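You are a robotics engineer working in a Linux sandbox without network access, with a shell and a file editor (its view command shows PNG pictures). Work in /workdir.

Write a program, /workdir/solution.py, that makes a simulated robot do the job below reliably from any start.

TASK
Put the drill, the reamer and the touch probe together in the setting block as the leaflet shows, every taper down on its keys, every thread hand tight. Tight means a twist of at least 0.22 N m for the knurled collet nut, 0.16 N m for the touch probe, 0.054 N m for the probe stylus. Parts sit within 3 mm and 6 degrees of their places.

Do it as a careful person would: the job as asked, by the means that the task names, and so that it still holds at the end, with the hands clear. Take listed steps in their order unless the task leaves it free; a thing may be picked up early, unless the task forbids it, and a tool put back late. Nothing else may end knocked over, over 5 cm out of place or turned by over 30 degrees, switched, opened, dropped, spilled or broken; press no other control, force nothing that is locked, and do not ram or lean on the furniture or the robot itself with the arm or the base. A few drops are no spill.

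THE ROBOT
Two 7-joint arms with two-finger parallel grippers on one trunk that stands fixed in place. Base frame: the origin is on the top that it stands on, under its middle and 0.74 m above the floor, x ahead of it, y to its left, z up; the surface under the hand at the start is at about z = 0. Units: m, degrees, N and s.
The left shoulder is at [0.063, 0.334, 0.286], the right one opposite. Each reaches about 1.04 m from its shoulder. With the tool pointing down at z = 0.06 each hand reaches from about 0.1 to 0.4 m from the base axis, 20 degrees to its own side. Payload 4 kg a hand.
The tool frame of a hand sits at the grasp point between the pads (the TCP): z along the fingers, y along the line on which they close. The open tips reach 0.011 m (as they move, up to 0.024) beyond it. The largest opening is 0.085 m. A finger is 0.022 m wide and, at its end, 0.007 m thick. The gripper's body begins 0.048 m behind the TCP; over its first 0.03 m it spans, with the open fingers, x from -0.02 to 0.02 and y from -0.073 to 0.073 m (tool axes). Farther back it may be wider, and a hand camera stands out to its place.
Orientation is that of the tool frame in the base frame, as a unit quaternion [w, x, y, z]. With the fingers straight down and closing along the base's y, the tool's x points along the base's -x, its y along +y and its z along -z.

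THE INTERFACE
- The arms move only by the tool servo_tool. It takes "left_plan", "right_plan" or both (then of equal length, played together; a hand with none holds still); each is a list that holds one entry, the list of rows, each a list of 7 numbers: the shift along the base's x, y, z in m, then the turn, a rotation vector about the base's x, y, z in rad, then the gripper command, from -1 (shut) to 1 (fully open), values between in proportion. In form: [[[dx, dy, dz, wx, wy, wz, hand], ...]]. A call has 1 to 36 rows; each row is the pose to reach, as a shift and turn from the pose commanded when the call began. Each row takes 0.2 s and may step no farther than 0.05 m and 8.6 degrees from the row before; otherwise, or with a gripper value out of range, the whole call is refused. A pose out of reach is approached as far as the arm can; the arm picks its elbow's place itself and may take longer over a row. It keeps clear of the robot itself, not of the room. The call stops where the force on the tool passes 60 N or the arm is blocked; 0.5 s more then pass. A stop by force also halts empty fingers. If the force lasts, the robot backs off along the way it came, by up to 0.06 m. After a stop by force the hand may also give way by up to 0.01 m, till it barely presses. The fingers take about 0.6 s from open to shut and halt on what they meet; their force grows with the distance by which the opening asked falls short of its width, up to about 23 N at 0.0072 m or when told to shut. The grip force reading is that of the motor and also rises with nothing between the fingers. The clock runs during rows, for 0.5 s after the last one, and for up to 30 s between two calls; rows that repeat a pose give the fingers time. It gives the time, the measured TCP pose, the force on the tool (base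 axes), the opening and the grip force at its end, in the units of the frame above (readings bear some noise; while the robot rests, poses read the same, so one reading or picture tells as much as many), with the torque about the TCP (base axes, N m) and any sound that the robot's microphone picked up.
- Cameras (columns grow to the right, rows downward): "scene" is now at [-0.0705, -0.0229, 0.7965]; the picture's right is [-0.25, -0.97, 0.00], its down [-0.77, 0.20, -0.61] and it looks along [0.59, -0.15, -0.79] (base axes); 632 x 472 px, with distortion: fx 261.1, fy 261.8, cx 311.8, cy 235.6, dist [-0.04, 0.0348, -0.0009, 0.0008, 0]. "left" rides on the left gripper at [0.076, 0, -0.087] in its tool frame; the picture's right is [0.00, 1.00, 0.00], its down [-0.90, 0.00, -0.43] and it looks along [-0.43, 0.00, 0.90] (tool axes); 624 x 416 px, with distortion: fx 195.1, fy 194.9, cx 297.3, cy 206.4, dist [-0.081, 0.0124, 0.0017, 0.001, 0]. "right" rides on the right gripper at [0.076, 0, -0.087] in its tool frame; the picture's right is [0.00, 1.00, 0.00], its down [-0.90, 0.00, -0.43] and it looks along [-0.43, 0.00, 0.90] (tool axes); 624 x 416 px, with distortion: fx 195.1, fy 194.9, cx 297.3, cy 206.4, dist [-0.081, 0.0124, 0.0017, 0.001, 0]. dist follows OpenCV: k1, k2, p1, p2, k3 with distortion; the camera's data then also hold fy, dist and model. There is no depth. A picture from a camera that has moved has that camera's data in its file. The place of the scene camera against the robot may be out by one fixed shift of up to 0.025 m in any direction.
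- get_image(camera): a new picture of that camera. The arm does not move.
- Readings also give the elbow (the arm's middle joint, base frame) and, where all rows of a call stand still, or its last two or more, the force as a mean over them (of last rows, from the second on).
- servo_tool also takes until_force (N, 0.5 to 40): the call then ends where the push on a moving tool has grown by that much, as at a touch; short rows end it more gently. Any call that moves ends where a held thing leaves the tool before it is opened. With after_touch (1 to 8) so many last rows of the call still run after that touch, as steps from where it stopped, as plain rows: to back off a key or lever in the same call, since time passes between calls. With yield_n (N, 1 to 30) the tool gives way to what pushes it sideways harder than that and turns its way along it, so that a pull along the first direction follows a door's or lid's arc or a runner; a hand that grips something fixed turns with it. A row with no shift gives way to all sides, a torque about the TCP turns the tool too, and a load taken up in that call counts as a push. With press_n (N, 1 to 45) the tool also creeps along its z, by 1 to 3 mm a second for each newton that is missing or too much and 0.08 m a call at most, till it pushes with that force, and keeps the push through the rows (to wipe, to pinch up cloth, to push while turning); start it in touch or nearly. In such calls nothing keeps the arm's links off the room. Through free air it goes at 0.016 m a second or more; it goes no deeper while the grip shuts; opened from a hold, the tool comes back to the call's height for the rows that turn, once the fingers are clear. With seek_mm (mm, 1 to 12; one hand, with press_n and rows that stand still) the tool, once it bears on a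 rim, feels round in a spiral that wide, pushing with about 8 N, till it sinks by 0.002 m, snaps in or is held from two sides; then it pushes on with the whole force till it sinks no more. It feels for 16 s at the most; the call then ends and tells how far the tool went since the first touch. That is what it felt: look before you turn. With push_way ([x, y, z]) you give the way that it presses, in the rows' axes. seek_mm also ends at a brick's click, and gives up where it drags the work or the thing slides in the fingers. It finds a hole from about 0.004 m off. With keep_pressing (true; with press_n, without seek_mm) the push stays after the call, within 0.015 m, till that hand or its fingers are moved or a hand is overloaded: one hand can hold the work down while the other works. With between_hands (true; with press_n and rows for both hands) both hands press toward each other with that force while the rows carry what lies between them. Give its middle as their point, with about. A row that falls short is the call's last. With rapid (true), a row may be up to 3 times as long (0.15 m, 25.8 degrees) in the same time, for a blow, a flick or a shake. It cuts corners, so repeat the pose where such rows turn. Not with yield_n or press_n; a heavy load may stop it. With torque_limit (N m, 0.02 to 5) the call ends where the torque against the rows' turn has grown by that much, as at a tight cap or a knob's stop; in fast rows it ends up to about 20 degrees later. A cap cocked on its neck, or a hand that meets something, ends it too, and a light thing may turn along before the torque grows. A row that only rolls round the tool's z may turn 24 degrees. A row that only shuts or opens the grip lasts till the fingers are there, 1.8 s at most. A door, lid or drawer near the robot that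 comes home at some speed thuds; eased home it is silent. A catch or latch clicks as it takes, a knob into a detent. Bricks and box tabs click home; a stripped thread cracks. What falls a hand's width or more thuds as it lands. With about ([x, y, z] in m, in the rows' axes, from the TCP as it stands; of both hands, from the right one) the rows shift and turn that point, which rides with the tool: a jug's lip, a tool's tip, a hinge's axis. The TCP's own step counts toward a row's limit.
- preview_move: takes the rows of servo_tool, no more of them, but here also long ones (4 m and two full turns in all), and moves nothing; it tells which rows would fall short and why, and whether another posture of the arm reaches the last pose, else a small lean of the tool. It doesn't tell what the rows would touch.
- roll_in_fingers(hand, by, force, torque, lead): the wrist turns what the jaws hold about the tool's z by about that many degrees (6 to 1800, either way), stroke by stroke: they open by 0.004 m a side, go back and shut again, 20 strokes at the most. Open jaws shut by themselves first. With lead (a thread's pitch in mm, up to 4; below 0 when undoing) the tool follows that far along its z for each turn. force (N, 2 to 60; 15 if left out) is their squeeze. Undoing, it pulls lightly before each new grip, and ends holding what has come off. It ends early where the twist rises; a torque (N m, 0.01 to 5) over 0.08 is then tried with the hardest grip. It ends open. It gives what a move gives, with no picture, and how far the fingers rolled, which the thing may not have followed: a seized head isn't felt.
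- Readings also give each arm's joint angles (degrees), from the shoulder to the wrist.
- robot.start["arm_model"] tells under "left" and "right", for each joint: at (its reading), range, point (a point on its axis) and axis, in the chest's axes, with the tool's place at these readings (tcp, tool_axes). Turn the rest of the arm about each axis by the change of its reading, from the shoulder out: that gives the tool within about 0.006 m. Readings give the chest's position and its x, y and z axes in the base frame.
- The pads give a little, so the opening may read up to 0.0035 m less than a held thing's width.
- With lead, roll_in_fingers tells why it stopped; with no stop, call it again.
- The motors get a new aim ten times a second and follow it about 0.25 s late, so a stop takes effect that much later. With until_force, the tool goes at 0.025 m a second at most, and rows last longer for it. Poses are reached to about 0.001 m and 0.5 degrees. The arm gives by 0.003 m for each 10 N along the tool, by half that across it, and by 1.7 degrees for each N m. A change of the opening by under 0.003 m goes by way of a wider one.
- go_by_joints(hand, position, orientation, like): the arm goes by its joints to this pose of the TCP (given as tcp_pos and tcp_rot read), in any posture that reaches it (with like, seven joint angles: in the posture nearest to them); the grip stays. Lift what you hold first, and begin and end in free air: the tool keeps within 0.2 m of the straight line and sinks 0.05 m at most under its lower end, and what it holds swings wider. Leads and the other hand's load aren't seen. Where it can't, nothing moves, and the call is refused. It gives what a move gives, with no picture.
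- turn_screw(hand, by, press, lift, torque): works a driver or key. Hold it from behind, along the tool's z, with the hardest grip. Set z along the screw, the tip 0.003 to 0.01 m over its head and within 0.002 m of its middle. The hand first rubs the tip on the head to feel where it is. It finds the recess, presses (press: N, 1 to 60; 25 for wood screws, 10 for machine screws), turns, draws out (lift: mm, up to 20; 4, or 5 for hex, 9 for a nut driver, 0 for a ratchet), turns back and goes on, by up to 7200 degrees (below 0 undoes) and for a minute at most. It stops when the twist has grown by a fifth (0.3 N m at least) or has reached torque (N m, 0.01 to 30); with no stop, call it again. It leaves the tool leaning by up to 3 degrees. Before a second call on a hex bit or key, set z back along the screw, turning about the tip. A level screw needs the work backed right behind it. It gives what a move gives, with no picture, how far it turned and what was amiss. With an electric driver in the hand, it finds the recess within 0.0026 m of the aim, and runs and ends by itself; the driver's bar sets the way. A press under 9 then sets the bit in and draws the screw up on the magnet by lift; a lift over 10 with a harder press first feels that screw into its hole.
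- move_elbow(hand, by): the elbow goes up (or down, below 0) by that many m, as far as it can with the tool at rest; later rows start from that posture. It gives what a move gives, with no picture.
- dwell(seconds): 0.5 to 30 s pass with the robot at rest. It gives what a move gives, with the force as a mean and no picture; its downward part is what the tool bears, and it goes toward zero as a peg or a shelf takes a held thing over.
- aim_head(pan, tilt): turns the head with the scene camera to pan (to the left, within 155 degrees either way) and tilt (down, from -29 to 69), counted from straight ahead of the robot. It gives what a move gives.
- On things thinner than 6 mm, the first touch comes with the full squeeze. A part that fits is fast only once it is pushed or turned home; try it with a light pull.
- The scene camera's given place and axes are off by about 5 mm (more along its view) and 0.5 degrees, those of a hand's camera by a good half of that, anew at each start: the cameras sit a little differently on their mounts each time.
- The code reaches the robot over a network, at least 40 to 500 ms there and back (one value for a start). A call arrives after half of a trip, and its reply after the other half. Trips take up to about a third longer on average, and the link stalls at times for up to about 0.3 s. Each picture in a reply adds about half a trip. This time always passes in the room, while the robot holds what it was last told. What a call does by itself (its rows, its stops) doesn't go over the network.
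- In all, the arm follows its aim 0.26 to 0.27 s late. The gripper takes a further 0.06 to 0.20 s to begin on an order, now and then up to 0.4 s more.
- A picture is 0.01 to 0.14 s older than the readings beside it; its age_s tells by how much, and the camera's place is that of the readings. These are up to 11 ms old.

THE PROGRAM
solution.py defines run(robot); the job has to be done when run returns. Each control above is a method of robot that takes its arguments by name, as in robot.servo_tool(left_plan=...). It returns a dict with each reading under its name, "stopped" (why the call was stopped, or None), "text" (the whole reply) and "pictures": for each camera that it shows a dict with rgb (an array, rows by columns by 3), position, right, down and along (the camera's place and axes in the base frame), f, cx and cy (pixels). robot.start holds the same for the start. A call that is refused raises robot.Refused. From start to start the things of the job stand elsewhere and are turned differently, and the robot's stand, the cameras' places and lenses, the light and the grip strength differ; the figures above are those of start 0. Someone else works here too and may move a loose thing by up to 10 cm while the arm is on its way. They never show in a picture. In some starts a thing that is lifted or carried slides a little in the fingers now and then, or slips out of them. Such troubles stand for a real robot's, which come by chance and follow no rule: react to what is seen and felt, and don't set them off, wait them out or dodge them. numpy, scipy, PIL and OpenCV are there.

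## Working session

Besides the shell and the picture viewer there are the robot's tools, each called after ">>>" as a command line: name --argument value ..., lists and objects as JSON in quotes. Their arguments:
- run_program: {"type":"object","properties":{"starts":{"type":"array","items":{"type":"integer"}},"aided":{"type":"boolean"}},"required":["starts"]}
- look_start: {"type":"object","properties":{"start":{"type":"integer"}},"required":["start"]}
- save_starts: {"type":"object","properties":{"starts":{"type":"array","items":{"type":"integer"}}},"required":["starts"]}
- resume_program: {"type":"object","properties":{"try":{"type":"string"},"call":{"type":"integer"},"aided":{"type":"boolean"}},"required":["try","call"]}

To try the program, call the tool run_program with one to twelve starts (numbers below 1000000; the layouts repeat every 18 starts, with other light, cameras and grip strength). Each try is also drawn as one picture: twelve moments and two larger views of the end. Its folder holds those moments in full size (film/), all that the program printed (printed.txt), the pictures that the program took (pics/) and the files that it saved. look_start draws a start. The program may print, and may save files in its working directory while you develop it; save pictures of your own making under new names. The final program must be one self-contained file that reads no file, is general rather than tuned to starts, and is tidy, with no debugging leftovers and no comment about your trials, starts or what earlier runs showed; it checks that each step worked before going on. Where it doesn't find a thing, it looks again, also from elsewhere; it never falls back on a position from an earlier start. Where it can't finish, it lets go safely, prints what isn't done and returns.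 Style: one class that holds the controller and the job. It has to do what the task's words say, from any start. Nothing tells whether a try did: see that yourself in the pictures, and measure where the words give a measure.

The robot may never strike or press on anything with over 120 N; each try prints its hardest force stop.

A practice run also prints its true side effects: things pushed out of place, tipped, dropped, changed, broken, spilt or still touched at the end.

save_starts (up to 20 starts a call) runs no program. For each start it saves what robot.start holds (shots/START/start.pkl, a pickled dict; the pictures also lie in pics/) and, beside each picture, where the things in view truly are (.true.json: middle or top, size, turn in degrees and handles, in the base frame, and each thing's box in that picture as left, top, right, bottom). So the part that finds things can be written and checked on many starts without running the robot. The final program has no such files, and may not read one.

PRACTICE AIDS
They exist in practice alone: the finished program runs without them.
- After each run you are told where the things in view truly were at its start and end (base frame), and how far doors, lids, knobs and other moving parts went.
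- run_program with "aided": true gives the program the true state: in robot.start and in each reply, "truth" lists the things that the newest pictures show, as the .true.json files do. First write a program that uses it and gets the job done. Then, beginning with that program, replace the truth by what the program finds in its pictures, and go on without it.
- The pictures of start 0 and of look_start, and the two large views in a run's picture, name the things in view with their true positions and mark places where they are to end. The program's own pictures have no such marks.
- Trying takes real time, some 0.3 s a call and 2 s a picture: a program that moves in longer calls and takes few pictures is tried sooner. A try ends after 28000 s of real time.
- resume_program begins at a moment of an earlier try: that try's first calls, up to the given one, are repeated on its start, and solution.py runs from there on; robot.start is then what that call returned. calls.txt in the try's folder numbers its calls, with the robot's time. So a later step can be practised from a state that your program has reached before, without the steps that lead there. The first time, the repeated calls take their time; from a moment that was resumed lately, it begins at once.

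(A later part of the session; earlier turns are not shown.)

```bash
cd /workdir/dev && cat d_vision.py
```

```text
# ---------------------------------------------------------------- pictures

BLURS = (0.0, 1.3, 2.8)
STREAKS = 10


def ramp(value, low, high):
    return np.clip((value - low) / (high - low), 0, 1)


def make_view(picture):
    """An undistorted picture with its map of edge directions."""
    height, width = picture["rgb"].shape[:2]
    lens = np.array([[picture["f"], 0, picture["cx"]], [0, picture.get("fy", picture["f"]), picture["cy"]], [0, 0, 1]])
    source = cv2.initUndistortRectifyMap(lens, np.array(picture.get("dist", np.zeros(5)), float), None, lens,
                                         (width, height), cv2.CV_32FC1)
    rgb = cv2.remap(np.float32(picture["rgb"]), *source, cv2.INTER_CUBIC, borderMode=cv2.BORDER_REPLICATE).clip(0, 255)
    soft = cv2.GaussianBlur(rgb, (0, 0), 0.6)
    gx, gy = cv2.Scharr(soft, cv2.CV_32F, 1, 0), cv2.Scharr(soft, cv2.CV_32F, 0, 1)
    xx, yy, xy = (gx * gx).sum(-1), (gy * gy).sum(-1), (gx * gy).sum(-1)
    floor = 12 * np.percentile(xx + yy, 40) + 3 * (0.6 * np.median(rgb[:height // 2])) ** 2
    shading = cv2.morphologyEx(cv2.blur(xx + yy, (3, 3)), cv2.MORPH_OPEN, np.ones((9, 9)))
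    scale = cv2.dilate(xx + yy, np.ones((5, 5))) + np.float32(floor) + 4 * np.minimum(shading, np.float32(2 * floor))
    edges = np.dstack([(xx - yy) / scale, 2 * xy / scale])
    view = Thing(rgb=rgb, lens=lens, size=(width, height), hidden=np.zeros((height, width), np.uint8),
                 told=(np.array(picture["position"], float),
                       Rotation.from_matrix([picture["right"], picture["down"], picture["along"]]).as_matrix()),
                 edges=edges)
    mount(view, np.zeros(6))
    return view


def mount(view, error):
    """Sets the camera's place from the told one and the shift and turn of its mount."""
    eye, axes = view.told
    view.eye, view.axes = eye + error[:3] @ axes, from_rotvec(error[3:]) @ axes
    view.matrix = view.lens @ view.axes


def project(view, points):
    """Pixels and depths of points."""
    p = (points - view.eye) @ view.matrix.T
    return p[..., :2] / np.maximum(p[..., 2:], 1e-3), p[..., 2]


def sample(image, u, v):
    u, v = np.atleast_2d(np.float32(u), np.float32(v))
    return cv2.remap(image, u, v, cv2.INTER_LINEAR)


def cover(view, solids, grow=2):
    """A mask of the pixels that solids take up."""
    mask = np.zeros(view.size[::-1], np.uint8)
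    ring = np.linspace(0, 2 * np.pi, 16, endpoint=False)[:, None]
    for kind, centre, frame, half in solids:
        steps = np.linspace(-1, 1, 2 if norm(half) < 0.03 else 9)
        if kind == "box":
            points = centre + (np.stack(np.meshgrid(steps, steps, steps), -1).reshape(-1, 3) * half) @ frame.T
        else:
            a, b = across(frame)
            points = centre + half[0] * (np.cos(ring) * a + np.sin(ring) * b) + steps[:, None, None] * half[1] * frame
        pixels, depth = project(view, points.reshape(-1, 3))
        if np.sum(depth > 0.012) > 2:
            cv2.fillConvexPoly(mask, cv2.convexHull(np.int32(pixels[depth > 0.012].round().clip(-9999, 9999))), 1)
    return cv2.dilate(mask, np.ones((2 * grow + 1, 2 * grow + 1))) if grow else mask


def gripper_solids(pos, rot, opening):
    """The fingers and the palm, as far as the hand's own camera sees them."""
    tip, half = tip_reach(opening), opening / 2
    solids = [box(pos + rot @ (0, 0, -0.087), rot, (0.021, 0.045, 0.036))]
    for side in (-1, 1):
        knuckle = np.array([0, side * (half + 0.012), tip - 0.047])
        solids.append(box(pos + rot @ (0, side * (half + 0.006), tip - 0.02), rot, (0.0125, 0.0075, 0.0215)))
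        for root, thick in (((0, side * 0.012, -0.085), 0.02), ((0, side * 0.05, -0.1), 0.017)):
            a, b = knuckle + (0, side * (0.02 - thick) * 4, 0), np.array(root)
            solids.append(box(pos + rot @ (a + b) / 2, rot @ swing(UP, unit(a - b)), (thick, 0.008, norm(a - b) / 2 + 0.008)))
    return solids


def paint(view, middle, solids):
    """Maps of the colours of the job, judged against the bare table round a spot."""
    grid = np.stack(np.meshgrid(np.linspace(-0.3, 0.3, 61), np.linspace(-0.3, 0.3, 61), [0]), -1).reshape(-1, 3) + middle
    pixels, depth = project(view, grid)
    bare = (sample(np.float32((1 - view.hidden) * (1 - cover(view, solids))), *pixels.T)[0] > 0.99) & (depth > 0.03)
    tones = sample(view.rgb, *pixels.T)[0][bare] if bare.sum() > 30 else view.rgb[view.hidden == 0]
    grey = np.ptp(tones, axis=-1) < 0.25 * tones.max(-1)
    view.table = np.median(tones[grey] if grey.any() else tones, 0)
    red, green, blue = np.log((cv2.GaussianBlur(view.rgb, (0, 0), 0.5) + 8) / (view.table + 8)).transpose(2, 0, 1)
    level, warm, yellow = (red + green + blue) / 3, red - green, green - blue
    plain = ramp(np.hypot(warm, yellow), 0.35, 0.2)
    black = ramp(level, -0.4, -0.7) * ramp(np.hypot(warm, yellow), 0.45, 0.25)
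    white = ramp(level / max(np.percentile(level, 99.5), 0.1), 0.3, 0.75) * plain
    view.colours = np.float32(np.vstack([
        black, white, ramp(warm, 0.25, 0.5) * ramp(yellow, 0.35, 0.2),
        ramp(warm, 0.15, 0.4) * ramp(yellow, 0.15, 0.35), ramp(yellow, 0.25, 0.55) * ramp(warm, 0.5, 0.35),
        ramp(warm, -0.1, -0.25), (1 - black) * plain]))


def unmask(views, solids, plates=()):
    """Opens the views for matching wherever neither the robot, nor these solids, nor the rims of plates are seen."""
    for view in views:
        view.open = np.float32((1 - view.hidden) * (1 - cover(view, solids, 1)))
        view.tints = view.colours.copy()
        for _, centre, rot, half in plates:
            top = cover(view, [box(centre + half[2] * UP, rot, half * (1, 1, 0) - (0.002, 0.002, 0))], 0)
            whole = cover(view, [box(centre, rot, half)], 2)
            view.open *= 1 - whole + cv2.erode(top, np.ones((3, 3)))
            black = view.tints[:view.size[1]]
            black[top > 0] = np.minimum(black[top > 0], 0.35)
        view.open[:2], view.open[-2:], view.open[:, :2], view.open[:, -2:] = 0, 0, 0, 0
        edges = view.edges * view.open[..., None]
        view.maps = [np.dstack([cv2.GaussianBlur(edges, (0, 0), s) * np.float32(np.hypot(1, s)) if s else edges, view.open])
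                     for s in BLURS]


# ---------------------------------------------------------------- patterns: edge points and colour spots of a thing

@lru_cache(None)
def section(kind):
    """The profile of a round thing in m, and a raster of its inside."""
    profile = np.array(PROFILES[kind.removeprefix("sunk ")], float)
    raster = np.zeros((700, 140), np.uint8)
    cv2.fillPoly(raster, [np.int32(np.round((profile[:, 1::-1] + (0, 70)) * 4))], 1)
    return profile[:, 0] * MM, profile[:, 1] * MM, profile[:, 2].astype(int), cv2.erode(raster, np.ones((3, 3)))


def two_groups(lengthwise):
    return np.float32(np.c_[lengthwise, ~lengthwise] / len(lengthwise))


def middle_of(kind):
    h = section(kind)[0]
    return (h.min() + h.max()) / 2


@lru_cache(None)
def round_pattern(kind, angle, distance, count):
    """What a round thing on the z axis shows to an eye in the xz plane; a "sunk" one lacks its hidden end."""
    h, r, colour, raster = section(kind)
    eye = distance * np.array([np.sin(np.radians(angle)), 0, np.cos(np.radians(angle))]) + middle_of(kind) * UP
    dh, dr = np.roll(h, -1) - h, np.roll(r, -1) - r
    length = np.hypot(dh, dr)
    phi = np.linspace(-np.pi, np.pi, 72, endpoint=False)
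    out, round_about = np.stack([np.cos(phi), np.sin(phi), 0 * phi], -1), np.stack([-np.sin(phi), np.cos(phi), 0 * phi], -1)
    edges, spots, lowest = [], [], SUNK[kind[5:]] if kind.startswith("sunk ") else -1
    for i in range(len(h)):
        rim = r[i] * out + h[i] * UP
        normals = [(dh[k] * out - dr[k] * UP) / length[k] for k in (i - 1, i)]
        facing = [np.sum(n * (eye - rim), -1) > 0 for n in normals]
        crease = 1.0 if colour[i - 1] != colour[i] else 0.5 * ramp(angle_between(*[n[0] for n in normals]), 20, 60)
        weight = np.where(facing[0] != facing[1], 1.0, crease * facing[0])
        edges.append(np.c_[rim, round_about, weight * r[i] * phi[37]])
        shares = (np.arange(int(length[i] / 0.002) + 1) + 0.5) / (int(length[i] / 0.002) + 1)
        for s in shares:
            hs, rs, piece = h[i] + s * dh[i], r[i] + s * dr[i], length[i] / len(shares)
            ring = rs * out + hs * UP
            slant = np.sum(normals[1] * unit(eye - ring), -1)
            spots.append(np.c_[ring, np.full(72, colour[i]), rs * piece * np.maximum(slant - 0.15, 0)])
            if colour[i] == STEEL and dh[i] > 0.02:
                along = (dr[i] * out + dh[i] * UP) / length[i]
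                edges.append(np.c_[ring, along, STREAKS * rs * piece * np.maximum(slant - 0.15, 0)])
            graze = (rs + dr[i] / dh[i] * (eye[2] - hs)) / max(eye[0], 1e-6) if dh[i] > 0 and rs > 0 else 2
            for side in (-1, 1) if abs(graze) < 1 else ():
                radial = np.array([graze, side * np.sqrt(1 - graze ** 2), 0])
                edges.append([[*(rs * radial + hs * UP), *((dr[i] * radial + dh[i] * UP) / length[i]), piece]])

    def thinned(rows, number):
        rows = rows[(rows[:, -1] > 0) & (rows[:, 2] > lowest)]
        ray = rows[:, None, :3] + unit(eye - rows[:, None, :3]) * np.linspace(0.04, 1, 50)[:, None] ** 2 * 0.11
        inside = sample(raster, np.hypot(ray[..., 0], ray[..., 1]) * 4000, ray[..., 2] * 4000 + 280)
        rows = rows[~inside.any(-1)]
        total = np.cumsum(rows[:, -1])
        return rows[np.searchsorted(total, (np.arange(number) + 0.5) / number * total[-1])]

    edges = np.concatenate(edges)
    edges[:, 6] *= norm(np.cross(edges[:, 3:6], unit(eye - edges[:, :3])))
    edges, spots = thinned(edges, count), thinned(np.concatenate(spots), count // 2 + 1)
    steel = spots[:, 3] == STEEL
    return Thing(points=edges[:, :3], tangents=edges[:, 3:6], spots=spots[:, :3], colours=spots[:, 3],
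                 gains=np.where(steel, 0.5, 2.0), bases=np.where(steel, -0.4, -0.8),
                 groups=two_groups(np.abs(edges[:, 5]) > 0.01))


def flat_pattern(lines, patches):
    """A pattern from straight edges (from, to, count) and patches (centre, half sizes, counts, colour, sign)."""
    points = np.concatenate([np.linspace(a, b, n + 2)[1:-1] for a, b, n in lines])
    tangents = np.concatenate([np.tile(unit(np.subtract(b, a)), (n, 1)) for a, b, n in lines])
    rows = []
    for centre, half, counts, colour, sign in patches:
        steps = [(np.arange(n) + 0.5) / n * 2 - 1 for n in counts]
        rows += [(*(centre + np.multiply(half, s)), colour, sign) for s in product(*steps)]
    rows = np.array(rows)
    return Thing(points=points, tangents=tangents, spots=rows[:, :3], colours=rows[:, 3], gains=2 * rows[:, 4],
                 bases=-np.maximum(rows[:, 4], 0), groups=two_groups(np.abs(tangents[:, 0]) > 0.7))


def rectangle(x, y, z, counts):
    corners = [(-x, -y, z), (x, -y, z), (x, y, z), (-x, y, z)]
    return [(corners[i], corners[(i + 1) % 4], counts[i % 2]) for i in range(4)]


def circle(x, y, z, radius, count):
    corners = [(x + radius * np.cos(a), y + radius * np.sin(a), z) for a in np.linspace(0, 2 * np.pi, count + 1)]
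    return [(a, b, 1) for a, b in zip(corners, corners[1:])]


def surround(x, y, counts, colour):
    return ([((0, s * y, 0), (x, 0, 0), (counts[0], 1, 1), colour, -1) for s in (-1, 1)]
            + [((s * x, 0, 0), (0, y, 0), (1, counts[1], 1), colour, -1) for s in (-1, 1)])


def on_leaflet(x, s):
    return np.array([x, -0.023, 0.1325]) + s * LEAFLET[:, 2]


PATTERNS = {
    "block": flat_pattern(
        rectangle(0.15, 0.04, 0.012, (14, 4)) + [line for x in SOCKETS for line in circle(x, 0, 0.078, 0.017, 12)],
        [((x, 0, 0.012), (0.012, 0.045, 0), (2, 4, 1), TEAL, 1) for x in (-0.138, -0.05, 0.05, 0.138)]
        + [((x + s * 0.022, 0, 0.084), (0, 0.006, 0), (1, 3, 1), ORANGE, 1) for x in SOCKETS for s in (-1, 1)]
        + surround(0.165, 0.055, (10, 3), TEAL)),
    "carrier": flat_pattern(
        rectangle(0.05, 0.115, 0.008, (6, 12)),
        [((0.021 * np.cos(a), y + 0.021 * np.sin(a), 0.074), (0, 0, 0), (1, 1, 1), RED, 1) for y in CUPS for a in np.arange(12) * 0.524]
        + [((0, 0, 0.008), (0.08, 0.115, 0), (2, 8, 1), BLACK, 1)] + surround(0.062, 0.128, (3, 6), BLACK)),
    "board": flat_pattern(
        rectangle(0.05, 0.09, 0.022, (8, 16)),
        [((0, 0, 0.022), (0.052, 0.094, 0), (4, 8, 1), WHITE, 1)] + surround(0.068, 0.108, (6, 10), WHITE)),
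    "leaflet": flat_pattern(
        [(on_leaflet(*a), on_leaflet(*b), 16) for a, b in (((-0.21, -0.151), (0.21, -0.151)), ((0.21, -0.151), (0.21, 0.151)),
                                                        ((0.21, 0.151), (-0.21, 0.151)), ((-0.21, 0.151), (-0.21, -0.151)))],
        [(on_leaflet(0, s), (0.21, 0, 0), (10, 1, 1), WHITE, 1) for s in np.linspace(-0.135, 0.135, 7)]
        + [(on_leaflet(x, s), (0, 0, 0), (1, 1, 1), WHITE, -1) for x in (-0.235, 0.235) for s in np.linspace(-0.13, 0.13, 7)]
        + [((0, -0.115, 0), (0.21, 0, 0), (12, 1, 1), WHITE, -1)]),
}


def match(view, pattern, pos, frames, level):
    """For many poses: how well lengthwise edges, cross edges and colours agree, then how much of each is in view."""
    turned = np.float32(view.matrix @ frames).transpose(1, 0, 2)
    origin = np.float32((pos - view.eye) @ view.matrix.T).T[..., None]
    u, v, w = turned @ np.float32(np.concatenate([pattern.points, pattern.spots]).T) + origin
    w = np.maximum(w, np.float32(0.005))
    u, v, n = u / w, v / w, len(pattern.points)
    found = sample(view.maps[level], u, v)
    du, dv, dw = turned @ np.float32(pattern.tangents.T)
    du, dv = du - u[:, :n] * dw, dv - v[:, :n] * dw
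    edge = (found[:, :n, 0] * (dv * dv - du * du) - found[:, :n, 1] * 2 * du * dv) / (du * du + dv * dv + 1e-6)
    seen = found[:, n:, 2]
    colour = sample(view.tints, u[:, n:], v[:, n:] + pattern.colours * view.size[1]) * pattern.gains + pattern.bases
    return np.c_[edge @ pattern.groups, (colour * seen).mean(-1), found[:, :n, 2] @ pattern.groups, seen.mean(-1)]


def match_round(view, kind, pos, axis, level, count, about=None):
    """The same for poses of a round thing; with about, one pose's pattern serves for all."""
    sight = view.eye - pos - middle_of(kind) * axis
    side = unit(np.cross(axis, sight) + 1e-9)
    frames = np.stack([np.cross(side, axis), side, axis], -1)
    if about is None:
        keys = np.c_[np.round(angle_between(axis, sight) / 12) * 12, np.full(len(pos), 0.4)]
    else:
        sight = view.eye - about[0] - middle_of(kind) * about[1]
        keys = np.tile((np.round(angle_between(about[1], sight) / 4) * 4, np.exp(np.round(np.log(norm(sight)) * 2) / 2)), (len(pos), 1))
    sums = np.zeros((len(pos), 6))
    for angle in np.unique(keys[:, 0]):
        rows = np.flatnonzero(keys[:, 0] == angle)
        for some in np.array_split(rows, len(rows) // 4000 + 1):
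            sums[some] = match(view, round_pattern(kind, angle, keys[0, 1], count), pos[some], frames[some], level)
    return sums


def climb(score, start, spread, levels, tries=90):
    """Searches round a start for the values with the best score, in ever smaller steps."""
    random = np.random.default_rng(1)
    mean, root = np.array(start, float), np.diag(np.array(spread, float))
    for level in levels:
        steps = random.normal(size=(tries // 2, len(mean))) @ root.T
        steps = np.concatenate([steps, -steps])
        best = steps[np.argsort(-score(mean + steps, level))[:tries // 7]]
        mean = mean + best.mean(0)
        root = np.linalg.cholesky(0.5 * best.T @ best / len(best) + 0.5 * np.cov(best.T) + 0.04 * root @ root.T)
    return mean


def peaks(values, scores, apart, most):
    """The best rows of values that differ from each other by more than apart in some column."""
    order, kept = np.argsort(-scores)[:3000], []
    while len(order) and len(kept) < most:
        kept.append(values[order[0]])
        order = order[(np.abs(values[order] - kept[-1]) > apart).any(-1)]
    return kept


def ground_grid(middle, rot, half_x, half_y, step):
    x, y = np.meshgrid(np.arange(-half_x, half_x + step / 2, step), np.arange(-half_y, half_y + step / 2, step))
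    return middle + x[..., None] * rot[:, 0] + y[..., None] * rot[:, 1]


def seen_at(view, image, points):
    """The values of one of a view's maps at points of the room."""
    pixels, depth = project(view, points)
    return (sample(image, pixels[..., 0], pixels[..., 1]) * (depth > 0.02)).reshape(points.shape[:-1])


def colour_map(view, colour):
    return view.colours[colour * view.size[1]:(colour + 1) * view.size[1]] * view.open


def merit(sums, doubt, tint):
    """Edges and colours as one score. What is hardly in view scores low, and so do edges that all run one way."""
    along, cross, colour, seen_along, seen_cross, seen = sums.T
    edges = seen_along + seen_cross + doubt
    return (along + cross - np.abs(along * seen_cross - cross * seen_along) / edges) / edges + tint * colour / (seen + doubt)


def fixture_score(name, views, values, level):
    """How well a fixture fits the views at each (x, y, turn)."""
    sums = 0
    for view in views:
        sums = sums + np.concatenate([match(view, PATTERNS[name], some * (1, 1, 0), spin(UP, some[:, 2]), level)
                                      for some in np.array_split(values, len(values) // 3000 + 1)])
    return merit(sums, 0.2 * np.sqrt(len(views)), 1)


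def find_fixture(name, views, places, turns):
    """The best (x, y, turn) of a fixture among places and turns, and its score."""
    values = np.array([(x, y, a) for x, y, _ in places for a in turns])
    if not len(values):
        return None, 0
    scores = fixture_score(name, views, values, 2)
    fits = np.array([climb(partial(fixture_score, name, views), start, (0.008, 0.008, 0.05), (2, 2, 2, 1, 1, 1, 0, 0))
                     for start in peaks(values, scores, (0.03, 0.03, 0.3), 4)])
    scores = fixture_score(name, views, fits, 1)
    return fits[np.argmax(scores)], scores.max()


def sags(kind, axis):
    """How far below its middle each rim of a round thing reaches when its axis points one way or another."""
    h, r = section(kind)[:2]
    rise = np.asarray(axis)[..., 2:]
    return r * np.sqrt(np.maximum(1 - rise ** 2, 0)) - (h - middle_of(kind)) * rise


def bustle(views, points):
    """How rich in edges the views are at some points."""
    edges, seen = np.sum([[seen_at(view, cv2.GaussianBlur(image, (0, 0), 2.5), points)
                           for image in (norm(view.maps[0][..., :2]), view.open)] for view in views], 0)
    return edges / (seen + 0.15 * np.sqrt(len(views)))


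def part_sums(kind, views, pos, axis, level, count, about=None):
    """Matches poses of a part in several views; near views weigh more."""
    sums = np.zeros((len(pos), 6))
    for view in views:
        weight = 1 if about is None else np.clip(0.3 / norm(view.eye - about[0]), 0.3, 2) ** 2
        sums += weight * match_round(view, kind, pos, axis, level, count, about)
    return sums


def judge(kind, views, pos, axis, doubt=1.0):
    """The score of one pose of a part."""
    return merit(part_sums(kind, views, pos[None], axis[None], 0, 160, (pos, axis)), doubt, 0.25)[0]


def in_sight(kind, view, pos, axis):
    """The share of a part that a view would show."""
    return match_round(view, kind, pos[None], axis[None], 0, 160, (pos, axis))[0, 3:5].sum()


def fit_part(kind, views, pos, axis, freedoms, levels, penalty=None):
    """Refines a pose; each freedom is a shift of the middle and a change of the axis, of the size to be expected."""
    freedoms, middle = np.array(freedoms, float), middle_of(kind)
    views = [view for view in views if in_sight(kind, view, pos, axis) > 0.05]

    def poses(values):
        change = values @ freedoms
        axes = unit(axis + change[..., 3:])
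        return pos + middle * (axis - axes) + change[..., :3], axes

    def score(values, level):
        sums = part_sums(kind, views, *poses(values), level, 160, poses(values.mean(0)))
        cost = 0.0005 * np.sum(values ** 2, -1) + (penalty(*poses(values)) if penalty else 0)
        return merit(sums, 0.5, 0.12 + 0.15 * level) - cost

    return poses(climb(score, np.zeros(len(freedoms)), np.ones(len(freedoms)), levels, 28 * len(freedoms)))


def slide(kind, views, pos, axis):
    """The best of the poses near that of a lying part, mostly along its length."""
    side = across(axis)[0]
    rises = [0] + [rise - np.degrees(np.arcsin(axis[2])) for rise in RESTS[kind] if abs(rise) < 90]
    steps = np.array(list(product(np.linspace(-1, 1, 13), np.linspace(-0.004, 0.004, 5), np.linspace(-10, 10, 5), set(np.round(rises)))))
    axes = turn(UP, steps[:, 2]) @ turn(side, -steps[:, 3]) @ axis
    places = (pos + middle_of(kind) * (axis - axes) + steps[:, 1:2] * side + (sags(kind, axes).max(-1) - sags(kind, axis).max())[:, None] * UP
              + steps[:, :1] * np.cross(side, UP) * 0.14 * np.ptp(section(kind)[0]))
    best = np.argmax(merit(part_sums(kind, views, places, axes, 1, 100, (pos, axis)), 0.5, 0.25))
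    return places[best], axes[best]


def shifts(directions, size):
    return [(*(size * d), 0, 0, 0) for d in directions]


def leans(directions, size):
    return [(0, 0, 0, *(size * d)) for d in directions]


def streakiness(kind, views, pos, axis):
    """How much the look of a drill or a reamer changes along what should be its plain shank."""
    heights, angles = np.arange(0.005, 0.0415, 0.001), np.radians(np.linspace(-50, 50, 9))[:, None]
    change, seen = 1.5, 500
    for view in views:
        side = unit(np.cross(axis, view.eye - pos))
        ring = HULLS[kind][0, 2] * (np.cos(angles) * np.cross(side, axis) + np.sin(angles) * side)
        points = pos + heights[:, None, None] * axis + ring
        tones, visible = seen_at(view, np.log(view.rgb.mean(-1) + 30), points), seen_at(view, view.open, points)
        weight = visible[4:] * visible[:-4] * norm(np.cross(axis, unit(view.eye - pos))) ** 2 / norm(view.eye - pos) ** 2
        change, seen = change + np.sum(weight * (tones[4:] - tones[:-4]) ** 2), seen + np.sum(weight)
    return np.sqrt(change / seen)
```

```bash
cd /workdir/dev && cat dbg.py inj.py cfg_drop.py cfg_slide.py e9.py h_run.txt off.py t21.py story.sh brief.sh ed.py fake.py
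```

```text
import pickle, time, traceback
np.set_printoptions(precision=4, suppress=True, linewidth=200)
import builtins
say = builtins.print
def print(*a, **k):
    with open('log.txt', 'a') as f: builtins.print(*a, file=f)
_call = Job.call
def _logged(self, name, **k):
    try:
        r = _call(self, name, **k)
    except Exception as e:
        print('   !!', name, str(e)[:200]); raise
    self.ncall = getattr(self, 'ncall', 0) + 1
    h = k.get('hand') or ('left' if 'left_plan' in k else 'right' if 'right_plan' in k else None)
    if h:
        opts = {a: (round(b,3) if isinstance(b,float) else b) for a, b in k.items() if not a.endswith('_plan') and a not in ('hand', 'position', 'orientation', 'like')}
        extra = {a: (b[:150] if isinstance(b,str) else b) for a, b in r.items() if not a.startswith(('left_', 'right_', 'chest', 'head', 'left j', 'right j')) and a not in ('text', 't', 'pictures', 'truth') and b is not None}
        rows = k.get(h + '_plan')
        what = f"{len(rows[0])}r {np.round(np.array(rows[0][-1][:3])*1000,1).tolist()} {np.degrees(norm(np.array(rows[0][-1][3:6]))):.0f}d" if rows else name
        print(f"   #{self.ncall} t{r['t']} {h[0]} {what} {opts or ''} -> {np.round(np.array(r[h+'_tcp_pos'])*1000,1).tolist()} F{r[h+'_force']} Mz{r[h+'_moment'][2]} o{r[h+'_opening']*1000:.1f} {extra or ''}".replace(', ',','), flush=True)
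    return r
Job.call = _logged

_view_of = Job.view_of
def _dump(self, camera, picture):  # DUMP
    self.nview = getattr(self, 'nview', 0) + 1
    pickle.dump((picture, {k: v for k, v in self.state.items() if k != 'pictures'}, camera, dict(mounts=dict(self.mounts), places=dict(self.places), parts=self.parts, held=self.held, opening=self.opening, active=self.active)), open(f'v{self.nview:03d}.pkl', 'wb'))
    print(f'   view {self.nview} {camera}')
    return _view_of(self, camera, picture)
Job.view_of = _dump

_NAMES={'chuck':'collet chuck','shank':'probe shank','collet':'collet','nut':'knurled collet nut','probe':'touch probe','drill':'twist drill','reamer':'reamer','stylus':'probe stylus'}
def _miss(self,part,pos=None,axis=None,rot=np.eye(3)):
    pos=part.pos if pos is None else pos; axis=part.axis if axis is None else axis
    m=pos+middle_of(part.kind)*axis
    ts=[t for t in self.state.get('truth',[]) if t['name']==_NAMES[part.kind]]
    if not ts: return f'at {(m*1000).round(1).tolist()} tilt {angle_between(axis,UP):.0f}'
    t=min(ts,key=lambda t:norm(m-t['centre']))
    return f"err {((m-t['centre'])@rot*1000).round(1).tolist()} tilt {angle_between(axis,UP):.0f}/{t['tilt']}"
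Job.miss=_miss

def _inspect(self, hand):
    part, view = self.held[hand], self.snap(hand)
    (tcp, rot), (pos, axis) = self.pose(hand), self.carry_pose(hand)
    print("   in hand", part.kind, part.grip.tilt, round(part.grip.cost, 1), "believed", self.miss(part, pos, axis, rot))
Job.inspect_grip=_inspect

_rng=np.random.default_rng()
_run_joints=Job.run_joints
def _dropping(self,hand,goal):
    part=self.held[hand]
    if part is not None and not hasattr(part,'dropped'): part.dropped=_rng.random()>DROP.get(part.kind,0)
    if part is not None and not part.dropped and _rng.random()<0.7:
        part.dropped=1
        arm,start=self.arms[hand],self.joints(hand); mid=start+_rng.uniform(0.1,0.85)*(goal-start)
        _run_joints(self,hand,mid)
        v=unit(forward(arm,mid+0.02*(goal-start))[2]-forward(arm,mid)[2])
        print('INJECT drop',part.kind,self.carry_pose(hand)[0].round(3),self.carry_pose(hand)[1].round(2))
        self.opening[hand]=part.grip.width+0.012
        self.shift(hand,0.04*v,step=0.014); self.fingers(hand,0)
        raise Setback('injected')
    _run_joints(self,hand,goal)
Job.run_joints=_dropping
_lift=Job.lift
def _sliding(self,hand):
    _lift(self,hand); part=self.held[hand]
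    if not hasattr(part,'dropped'): part.dropped=_rng.random()>DROP.get(part.kind,0)
    if not part.dropped and _rng.random()<0.25:
        part.dropped=1; self.shift(hand,-_rng.uniform(0,0.04)*UP); print('INJECT drop in lift',part.kind)
        self.opening[hand]=part.grip.width+0.012; self.shift(hand,0.03*UP,step=0.01); self.fingers(hand,0)
        raise Setback('injected')
    if part.kind in SLID and not getattr(part,'slid',0):
        part.slid=1; up=unit(UP@self.pose(hand)[1]*(1,0,1)); d=_rng.uniform(0.002,0.007)*up
        if _rng.random()<0.5: d=d+np.cross(up,Y)*_rng.uniform(0.0015,0.004)*_rng.choice([-1,1])
        part.grip.pos=part.grip.pos+d; print('INJECT slide',part.kind,d)
Job.lift=_sliding

DROP=dict(chuck=.25,shank=.3,collet=.5,drill=.9,reamer=.9,nut=.5,probe=.6,stylus=1); SLID=(); PATIENCE=1300

SLID=("chuck","shank","collet","drill","reamer","nut","probe","stylus"); DROP={}
PATIENCE=1000

def run(robot):
    j=Job(robot)
    t=time.process_time()
    try: j.work_through()
    except Exception: say(traceback.format_exc()[-700:])
    L=open('log.txt').read()
    say('done',sum(p.done for p in j.parts),'cpu',round(time.process_time()-t),'setbacks',L.count('SETBACK'),L.strip().split('\n')[-1][:200])


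def run(robot):
    Job(robot).work_through()
"""offline helpers: from off import *"""
import sys,time,os; sys.path.insert(0,'/workdir/dev')
from vlib import load,sheet,pickle,json,glob
for f in ('a_geom.py','b_parts.py','d_vision.py','c_motion.py','f_sight.py','g_job.py'):
    if os.path.exists('/workdir/dev/'+f): pass
_src=''.join(open('/workdir/dev/'+f).read() for f in ('a_geom.py','b_parts.py','d_vision.py','c_motion.py','f_sight.py','g_job.py') if os.path.exists('/workdir/dev/'+f))
open('/tmp/_sol.py','w').write(_src); exec(compile(_src,'/tmp/_sol.py','exec'))
np.set_printoptions(precision=4, suppress=True, linewidth=200)
_d=open('/workdir/dev/dbg.py').read(); exec(_d[_d.index('_NAMES='):])
def show(view,s=1):
    return cv2.resize(np.uint8(view.rgb[:,:,::-1]),None,fx=s,fy=s,interpolation=cv2.INTER_CUBIC)
def dots(im,view,P,col=(0,255,0),s=1,r=1):
    uv,d=project(view,np.asarray(P).reshape(-1,3))
    for (u,v) in (uv[d>0.01]+0.5)*s-0.5:
        if abs(u)<1e4 and abs(v)<1e4: cv2.circle(im,(int(u*16),int(v*16)),int(r*16),col,-1,cv2.LINE_AA,4)
def outline(view,kind,pos,axis,n=160):
    sight=view.eye-pos-middle_of(kind)*axis; side=unit(np.cross(axis,sight)+1e-9); F=np.stack([np.cross(side,axis),side,axis],-1)
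    p=round_pattern(kind,np.round(angle_between(axis,sight)),round(norm(sight),2),n); return pos+p.points@F.T
def zoom(view,P,half,size,draw=()):
    uv,d=project(view,np.asarray(P,float)); s=size/(2*half/d*view.lens[0,0]); M=np.array([[s,0,size/2-s*uv[0]],[0,s,size/2-s*uv[1]]])
    im=cv2.warpAffine(np.uint8(view.rgb[:,:,::-1]),M,(size,size),flags=cv2.INTER_CUBIC)
    for Q,col in draw:
        for u,v in project(view,Q)[0]@M[:,:2].T+M[:,2]:
            if abs(u)<1e4 and abs(v)<1e4: cv2.circle(im,(int(u*16),int(v*16)),12,col,-1,cv2.LINE_AA,4)
    return im
def quat(q): return Rotation.from_quat([*q[1:],q[0]]).as_matrix()
class _R: pass
def replay(run,upto=99,calibrated=True):
    """Job + views from the dumps of a run"""
    n=int(run.split('start')[1]); fs=sorted(glob.glob(f'/workdir/runs/{run}/v*.pkl'))[:upto]
    ds=[pickle.load(open(f,'rb')) for f in fs]
    r=_R(); r.start=dict(ds[0][1]); r.start['pictures']={d[2]:d[0] for d in ds[:3]}
    j=Job(r); views=[j.view_of(d[2],d[0]) for d in ds[:3]]; j.find_block(views); truth={}
    views=[]
    for d in ds:
        j.state.update(d[1])
        if d[2]!='scene': views.append(j.view_of(d[2],d[0]))
        for t in d[1].get('truth',[]): truth[(t['name'],round(t['centre'][0],2),round(t['centre'][1],2))]=t
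    j.state['truth']=list(truth.values())
    return j,views,list(truth.values())
NAMES={'chuck':'collet chuck','shank':'probe shank','collet':'collet','nut':'knurled collet nut','probe':'touch probe','drill':'twist drill','reamer':'reamer','stylus':'probe stylus'}
def err(kind,pos,axis,truth):
    m=pos+middle_of(kind)*axis
    ts=[t for t in truth if t['name']==NAMES[kind]]
    if not ts: return None
    t=min(ts,key=lambda t:norm(m-t['centre']))
    return ((m-t['centre'])*1000).round(1).tolist(), round(float(angle_between(axis,UP))),t['tilt']
def ready(run):
    j,views,truth=replay(run)
    f=f'/tmp/{run}.cal'
    if not os.path.exists(f):
        j.find_fixtures(views); j.calibrate(views); j.find_fixtures(views,0.036); pickle.dump((j.places,j.mounts),open(f,'wb'))
    places,j.mounts=pickle.load(open(f,'rb'))
    for k,(p,R) in places.items(): j.put(k,np.array([p[0],p[1],np.radians(bearing(R[:,0]))]))
    for v in views: mount(v,j.mounts[v.camera]); paint(v,j.work,j.things())
    j.focus(views)
    return j,views,truth
def true_fit(j,views,t):
    kind=[k for k in NAMES if NAMES[k]==t['name']][0]
    if t['tilt']<3: return kind,np.array(t['centre'])-middle_of(kind)*UP,UP
    axes=turn(UP,np.arange(0,360,5))@turn(Y,t['tilt']-90)@X; pos=np.array(t['centre'])-middle_of(kind)*axes
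    i=np.argmax(merit(part_sums(kind,views,pos,axes,1,160),1,.3))
    return kind,*fit_loose(kind,views,pos[i],axes[i],0.002,(1,1,0,0,0,0))

RUNS=['016_start0','016_start4','016_start7','016_start9']+['017_start%d'%n for n in (1,2,3,5,6,8,10,11)]
def at_view(run,n):
    """Job as it was at view n of a run"""
    d0=pickle.load(open(f'/workdir/runs/{run}/v001.pkl','rb')); d=pickle.load(open(f'/workdir/runs/{run}/v{n:03d}.pkl','rb'))
    r=_R(); r.start=dict(d0[1]); j=Job(r); j.state.update(d[1]); e=d[3]
    j.mounts=e['mounts']; j.parts=e['parts']; j.held=e['held']; j.opening=e['opening']; j.active=e['active']
    for k,(p,R) in e['places'].items(): j.put(k,np.array([p[0],p[1],np.radians(bearing(R[:,0]))]))
    return j
def get_view(j,run,n):
    d=pickle.load(open(f'/workdir/runs/{run}/v{n:03d}.pkl','rb')); old=dict(j.state); j.state.update(d[1]); v=j.view_of(d[2],d[0]); v.truth=d[1].get('truth',[]); v.state=d[1]; j.state=old; return v
def layout(n):
    """Job with all parts known, right after exploring"""
    f=f'/tmp/layout{n}.pkl'
    if not os.path.exists(f):
        run=[r for r in RUNS if r.endswith(f'start{n}')]
        if run:
            j,views,truth=ready(run[0]); j.parts=pickle.load(open(f'/tmp/{run[0]}.parts','rb'))
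        else:
            for run in sorted(glob.glob(f'/workdir/runs/*_start{n}'))[::-1]:
                L=open(run+'/log.txt').read() if os.path.exists(run+'/log.txt') else ''
                if '\n== ' in L: break
            k=int(L[L.index('\n== '):].split('view ')[1].split()[0]); j=at_view(os.path.basename(run),k)
        pickle.dump((j.robot.start,j.state,j.places,[(p.kind,p.pos,p.axis) for p in j.parts]),open(f,'wb'))
    start,state,places,parts=pickle.load(open(f,'rb'))
    r=_R(); r.start=start; j=Job(r); j.state.update(state)
    for k,(p,R) in places.items(): j.put(k,np.array([p[0],p[1],np.radians(bearing(R[:,0]))]))
    for p,(k,pos,axis) in zip(j.parts,parts): assert p.kind==k; p.pos,p.axis=pos,axis
    return j
def displace(j,p,rng,far=0.1):
    m0=p.pos+middle_of(p.kind)*p.axis
    for _ in range(200):
        m=m0+heading(rng.uniform(0,360))*rng.uniform(0.05,far); rise=rng.choice([r for r in RESTS[p.kind]][:2] if p.kind in HOLDERS else RESTS[p.kind][:1])
        ax=UP if rise==90 else turn(UP,rng.uniform(0,360))@turn(Y,-rise)@X
        m[2]=sags(p.kind,ax).max(); pos=m-middle_of(p.kind)*ax
        feet=[rod(at_height(a.shoulder,0),a.shoulder,0.06) for a in j.arms.values()]
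        if clearance(part_spheres(p.kind,pos,ax),j.things([p])+j.trunk+j.walls+feet)>0.002: p.pos,p.axis=pos,ax; return True
def inhand(runs):
    for run in runs:
        L=open(f'/workdir/runs/{run}/log.txt').read().split('\n')
        for n in [int(L[i-1].split()[1]) for i,l in enumerate(L) if 'in hand' in l and 'view' in L[i-1]]:
            j=at_view(run,n); yield run,n,j,j.active,j.held[j.active],get_view(j,run,n)
from off import *
rng=np.random.default_rng(0)
for n in map(int,sys.argv[1:]):
    j=layout(n)
    for h in HANDS: j.state[h+'_joint angles']=np.degrees(j.raised(h)).tolist()
    j.parked={'right'}; j.active='left'
    for p,s in zip(j.parts[:3],(0,1,2)):
        if p.pos is None: print(n,p.kind,'missing'); continue
        out=[]
        for name,f in (('seat',lambda:j.plan_seat(p,s)),('aside',lambda:j.plan_aside(p)),('pull',lambda:j.plan_pull(p)),('room',lambda:j.plan_room(p)[0])):
            t=time.process_time(); pl=f()
            out.append(f"{name}:{(pl.hand[0],pl.part.kind,pl.grip.height,pl.grip.tilt,pl.grip.hold,round(pl.total,1)) if pl else None} {time.process_time()-t:.1f}s")
            if pl: break
        print(n,p.kind,p.pos.round(3),' | '.join(out),flush=True)
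#!/bin/bash
# story.sh RUN: only the passes round trouble
./brief.sh $1 $2 $3 | sed -E 's/meas [a-z]+ -?0\.[01][0-9]* [^;]*;/m;/g' | tr '@' '\n' | awk '/INJECT|!|found/{n=3} n>0{n--; printf "@%s",$0; next} {printf "."}' | sed -E 's/! injected ;//g; s/ err / /g; s/INJECT //g; s/-0([],])/0\1/g'; echo
#!/bin/bash
# brief.sh RUN [from] [to]: short story of a run
awk -v a=${2:-0} -v b=${3:-1e9} '/^== /{t=$2} t>=a && t<=b' /workdir/runs/$1/log.txt | grep -v '^   #' | grep '^== \|SETBACK\|INJECT\|found\|plan \|observed\|measured\|!!\|Error' | sed -E 's/^ +//; s/stopped.*the held thing left.*/SLIP/; s/^== ([0-9]+)\.[0-9] [0-9]+/@\1/; s/\.[0-9]([],])/\1/g; s/, /,/g; s/plan_//; s/ tilt / /; s/observed/obs/; s/measured/meas/; s/SETBACK/!/' | cut -c1-110 | uniq | tr '\n' ';'; echo
def sub(f,a,b,n=1):
    s=open(f).read(); assert s.count(a)>=1,(f,a); assert n!=1 or s.count(a)==1,(f,a,s.count(a)); open(f,'w').write(s.replace(a,b))
def between(f,a,b,new):
    s=open(f).read(); i=s.index(a); k=s.index(b,i) if b else len(s); open(f,'w').write(s[:i]+new+s[k:])
A,B,C,D,F,G='a_geom.py','b_parts.py','c_motion.py','d_vision.py','f_sight.py','g_job.py'
"""kinematic stand-in for the robot, to shake out bugs"""
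import pickle,sys,numpy as np,importlib.util,time
from scipy.spatial.transform import Rotation
def loadsol(path='/workdir/solution.py'):
    sp=importlib.util.spec_from_file_location('sol',path); m=importlib.util.module_from_spec(sp); sp.loader.exec_module(m); return m
class Fake:
    class Refused(Exception): pass
    def __init__(s,m,n):
        s.m=m; s.start=pickle.load(open(f'/workdir/shots/{n}/start.pkl','rb')); s.S={k:v for k,v in s.start.items() if k!='arm_model'}
        s.arms={h:m.make_arm(s.start['arm_model'][h],np.array(s.start['chest position'])) for h in m.HANDS}
        s.q={h:np.radians(s.start[h+'_joint angles']) for h in m.HANDS}
    def out(s):
        for h in s.m.HANDS:
            _,_,p,R=s.m.forward(s.arms[h],s.q[h]); x=Rotation.from_matrix(R).as_quat()
            s.S[h+'_tcp_pos']=p.tolist(); s.S[h+'_tcp_rot']=[x[3],*x[:3]]; s.S[h+'_joint angles']=np.degrees(s.q[h]).tolist()
        s.S['t']=round(s.S['t'],1); return dict(s.S)
    def servo_tool(s,left_plan=None,right_plan=None,**k):
        h='left' if left_plan else 'right'; rows=np.array((left_plan or right_plan)[0]); _,_,p,R=s.m.forward(s.arms[h],s.q[h])
        assert len(rows)<=36
        d=np.diff(rows[:,:6],axis=0,prepend=np.zeros((1,6))); assert np.linalg.norm(d[:,:3],axis=1).max()<=0.05 and np.degrees(np.linalg.norm(d[:,3:],axis=1)).max()<=24
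        for r in rows: s.q[h]=s.m.refine(s.arms[h],s.q[h],p+r[:3],Rotation.from_rotvec(r[3:6]).as_matrix()@R)[0]
        s.S[h+'_opening']=(rows[-1,6]+1)/2*0.085 or 0.04; s.S['t']+=0.8+0.2*len(rows); return s.out()
    def go_by_joints(s,hand,position,orientation,like):
        s.S['t']+=1.5+0.048*np.abs(np.degrees(s.q[hand])-like).max(); s.q[hand]=np.radians(like); return s.out()
    def get_image(s,camera):
        p=dict(s.start['pictures'][camera])
        if camera!='scene':
            _,_,q,R=s.m.forward(s.arms[camera],s.q[camera]); p['position']=q+R@s.m.CAMERA; p['right']=R@[0,1,0]; p['down']=R@[-.9,0,-.436]; p['along']=R@[-.436,0,.9]
        return dict(s.out(),pictures={camera:p})
    def __getattr__(s,n): return lambda **k: s.out()
if __name__=='__main__':
    import os; os.makedirs('/tmp/fk',exist_ok=True); os.chdir('/tmp/fk'); os.system('rm -f log.txt'); m=loadsol(); t=time.time(); m.run(Fake(m,int(sys.argv[1]))); print('cpu',time.time()-t)
```

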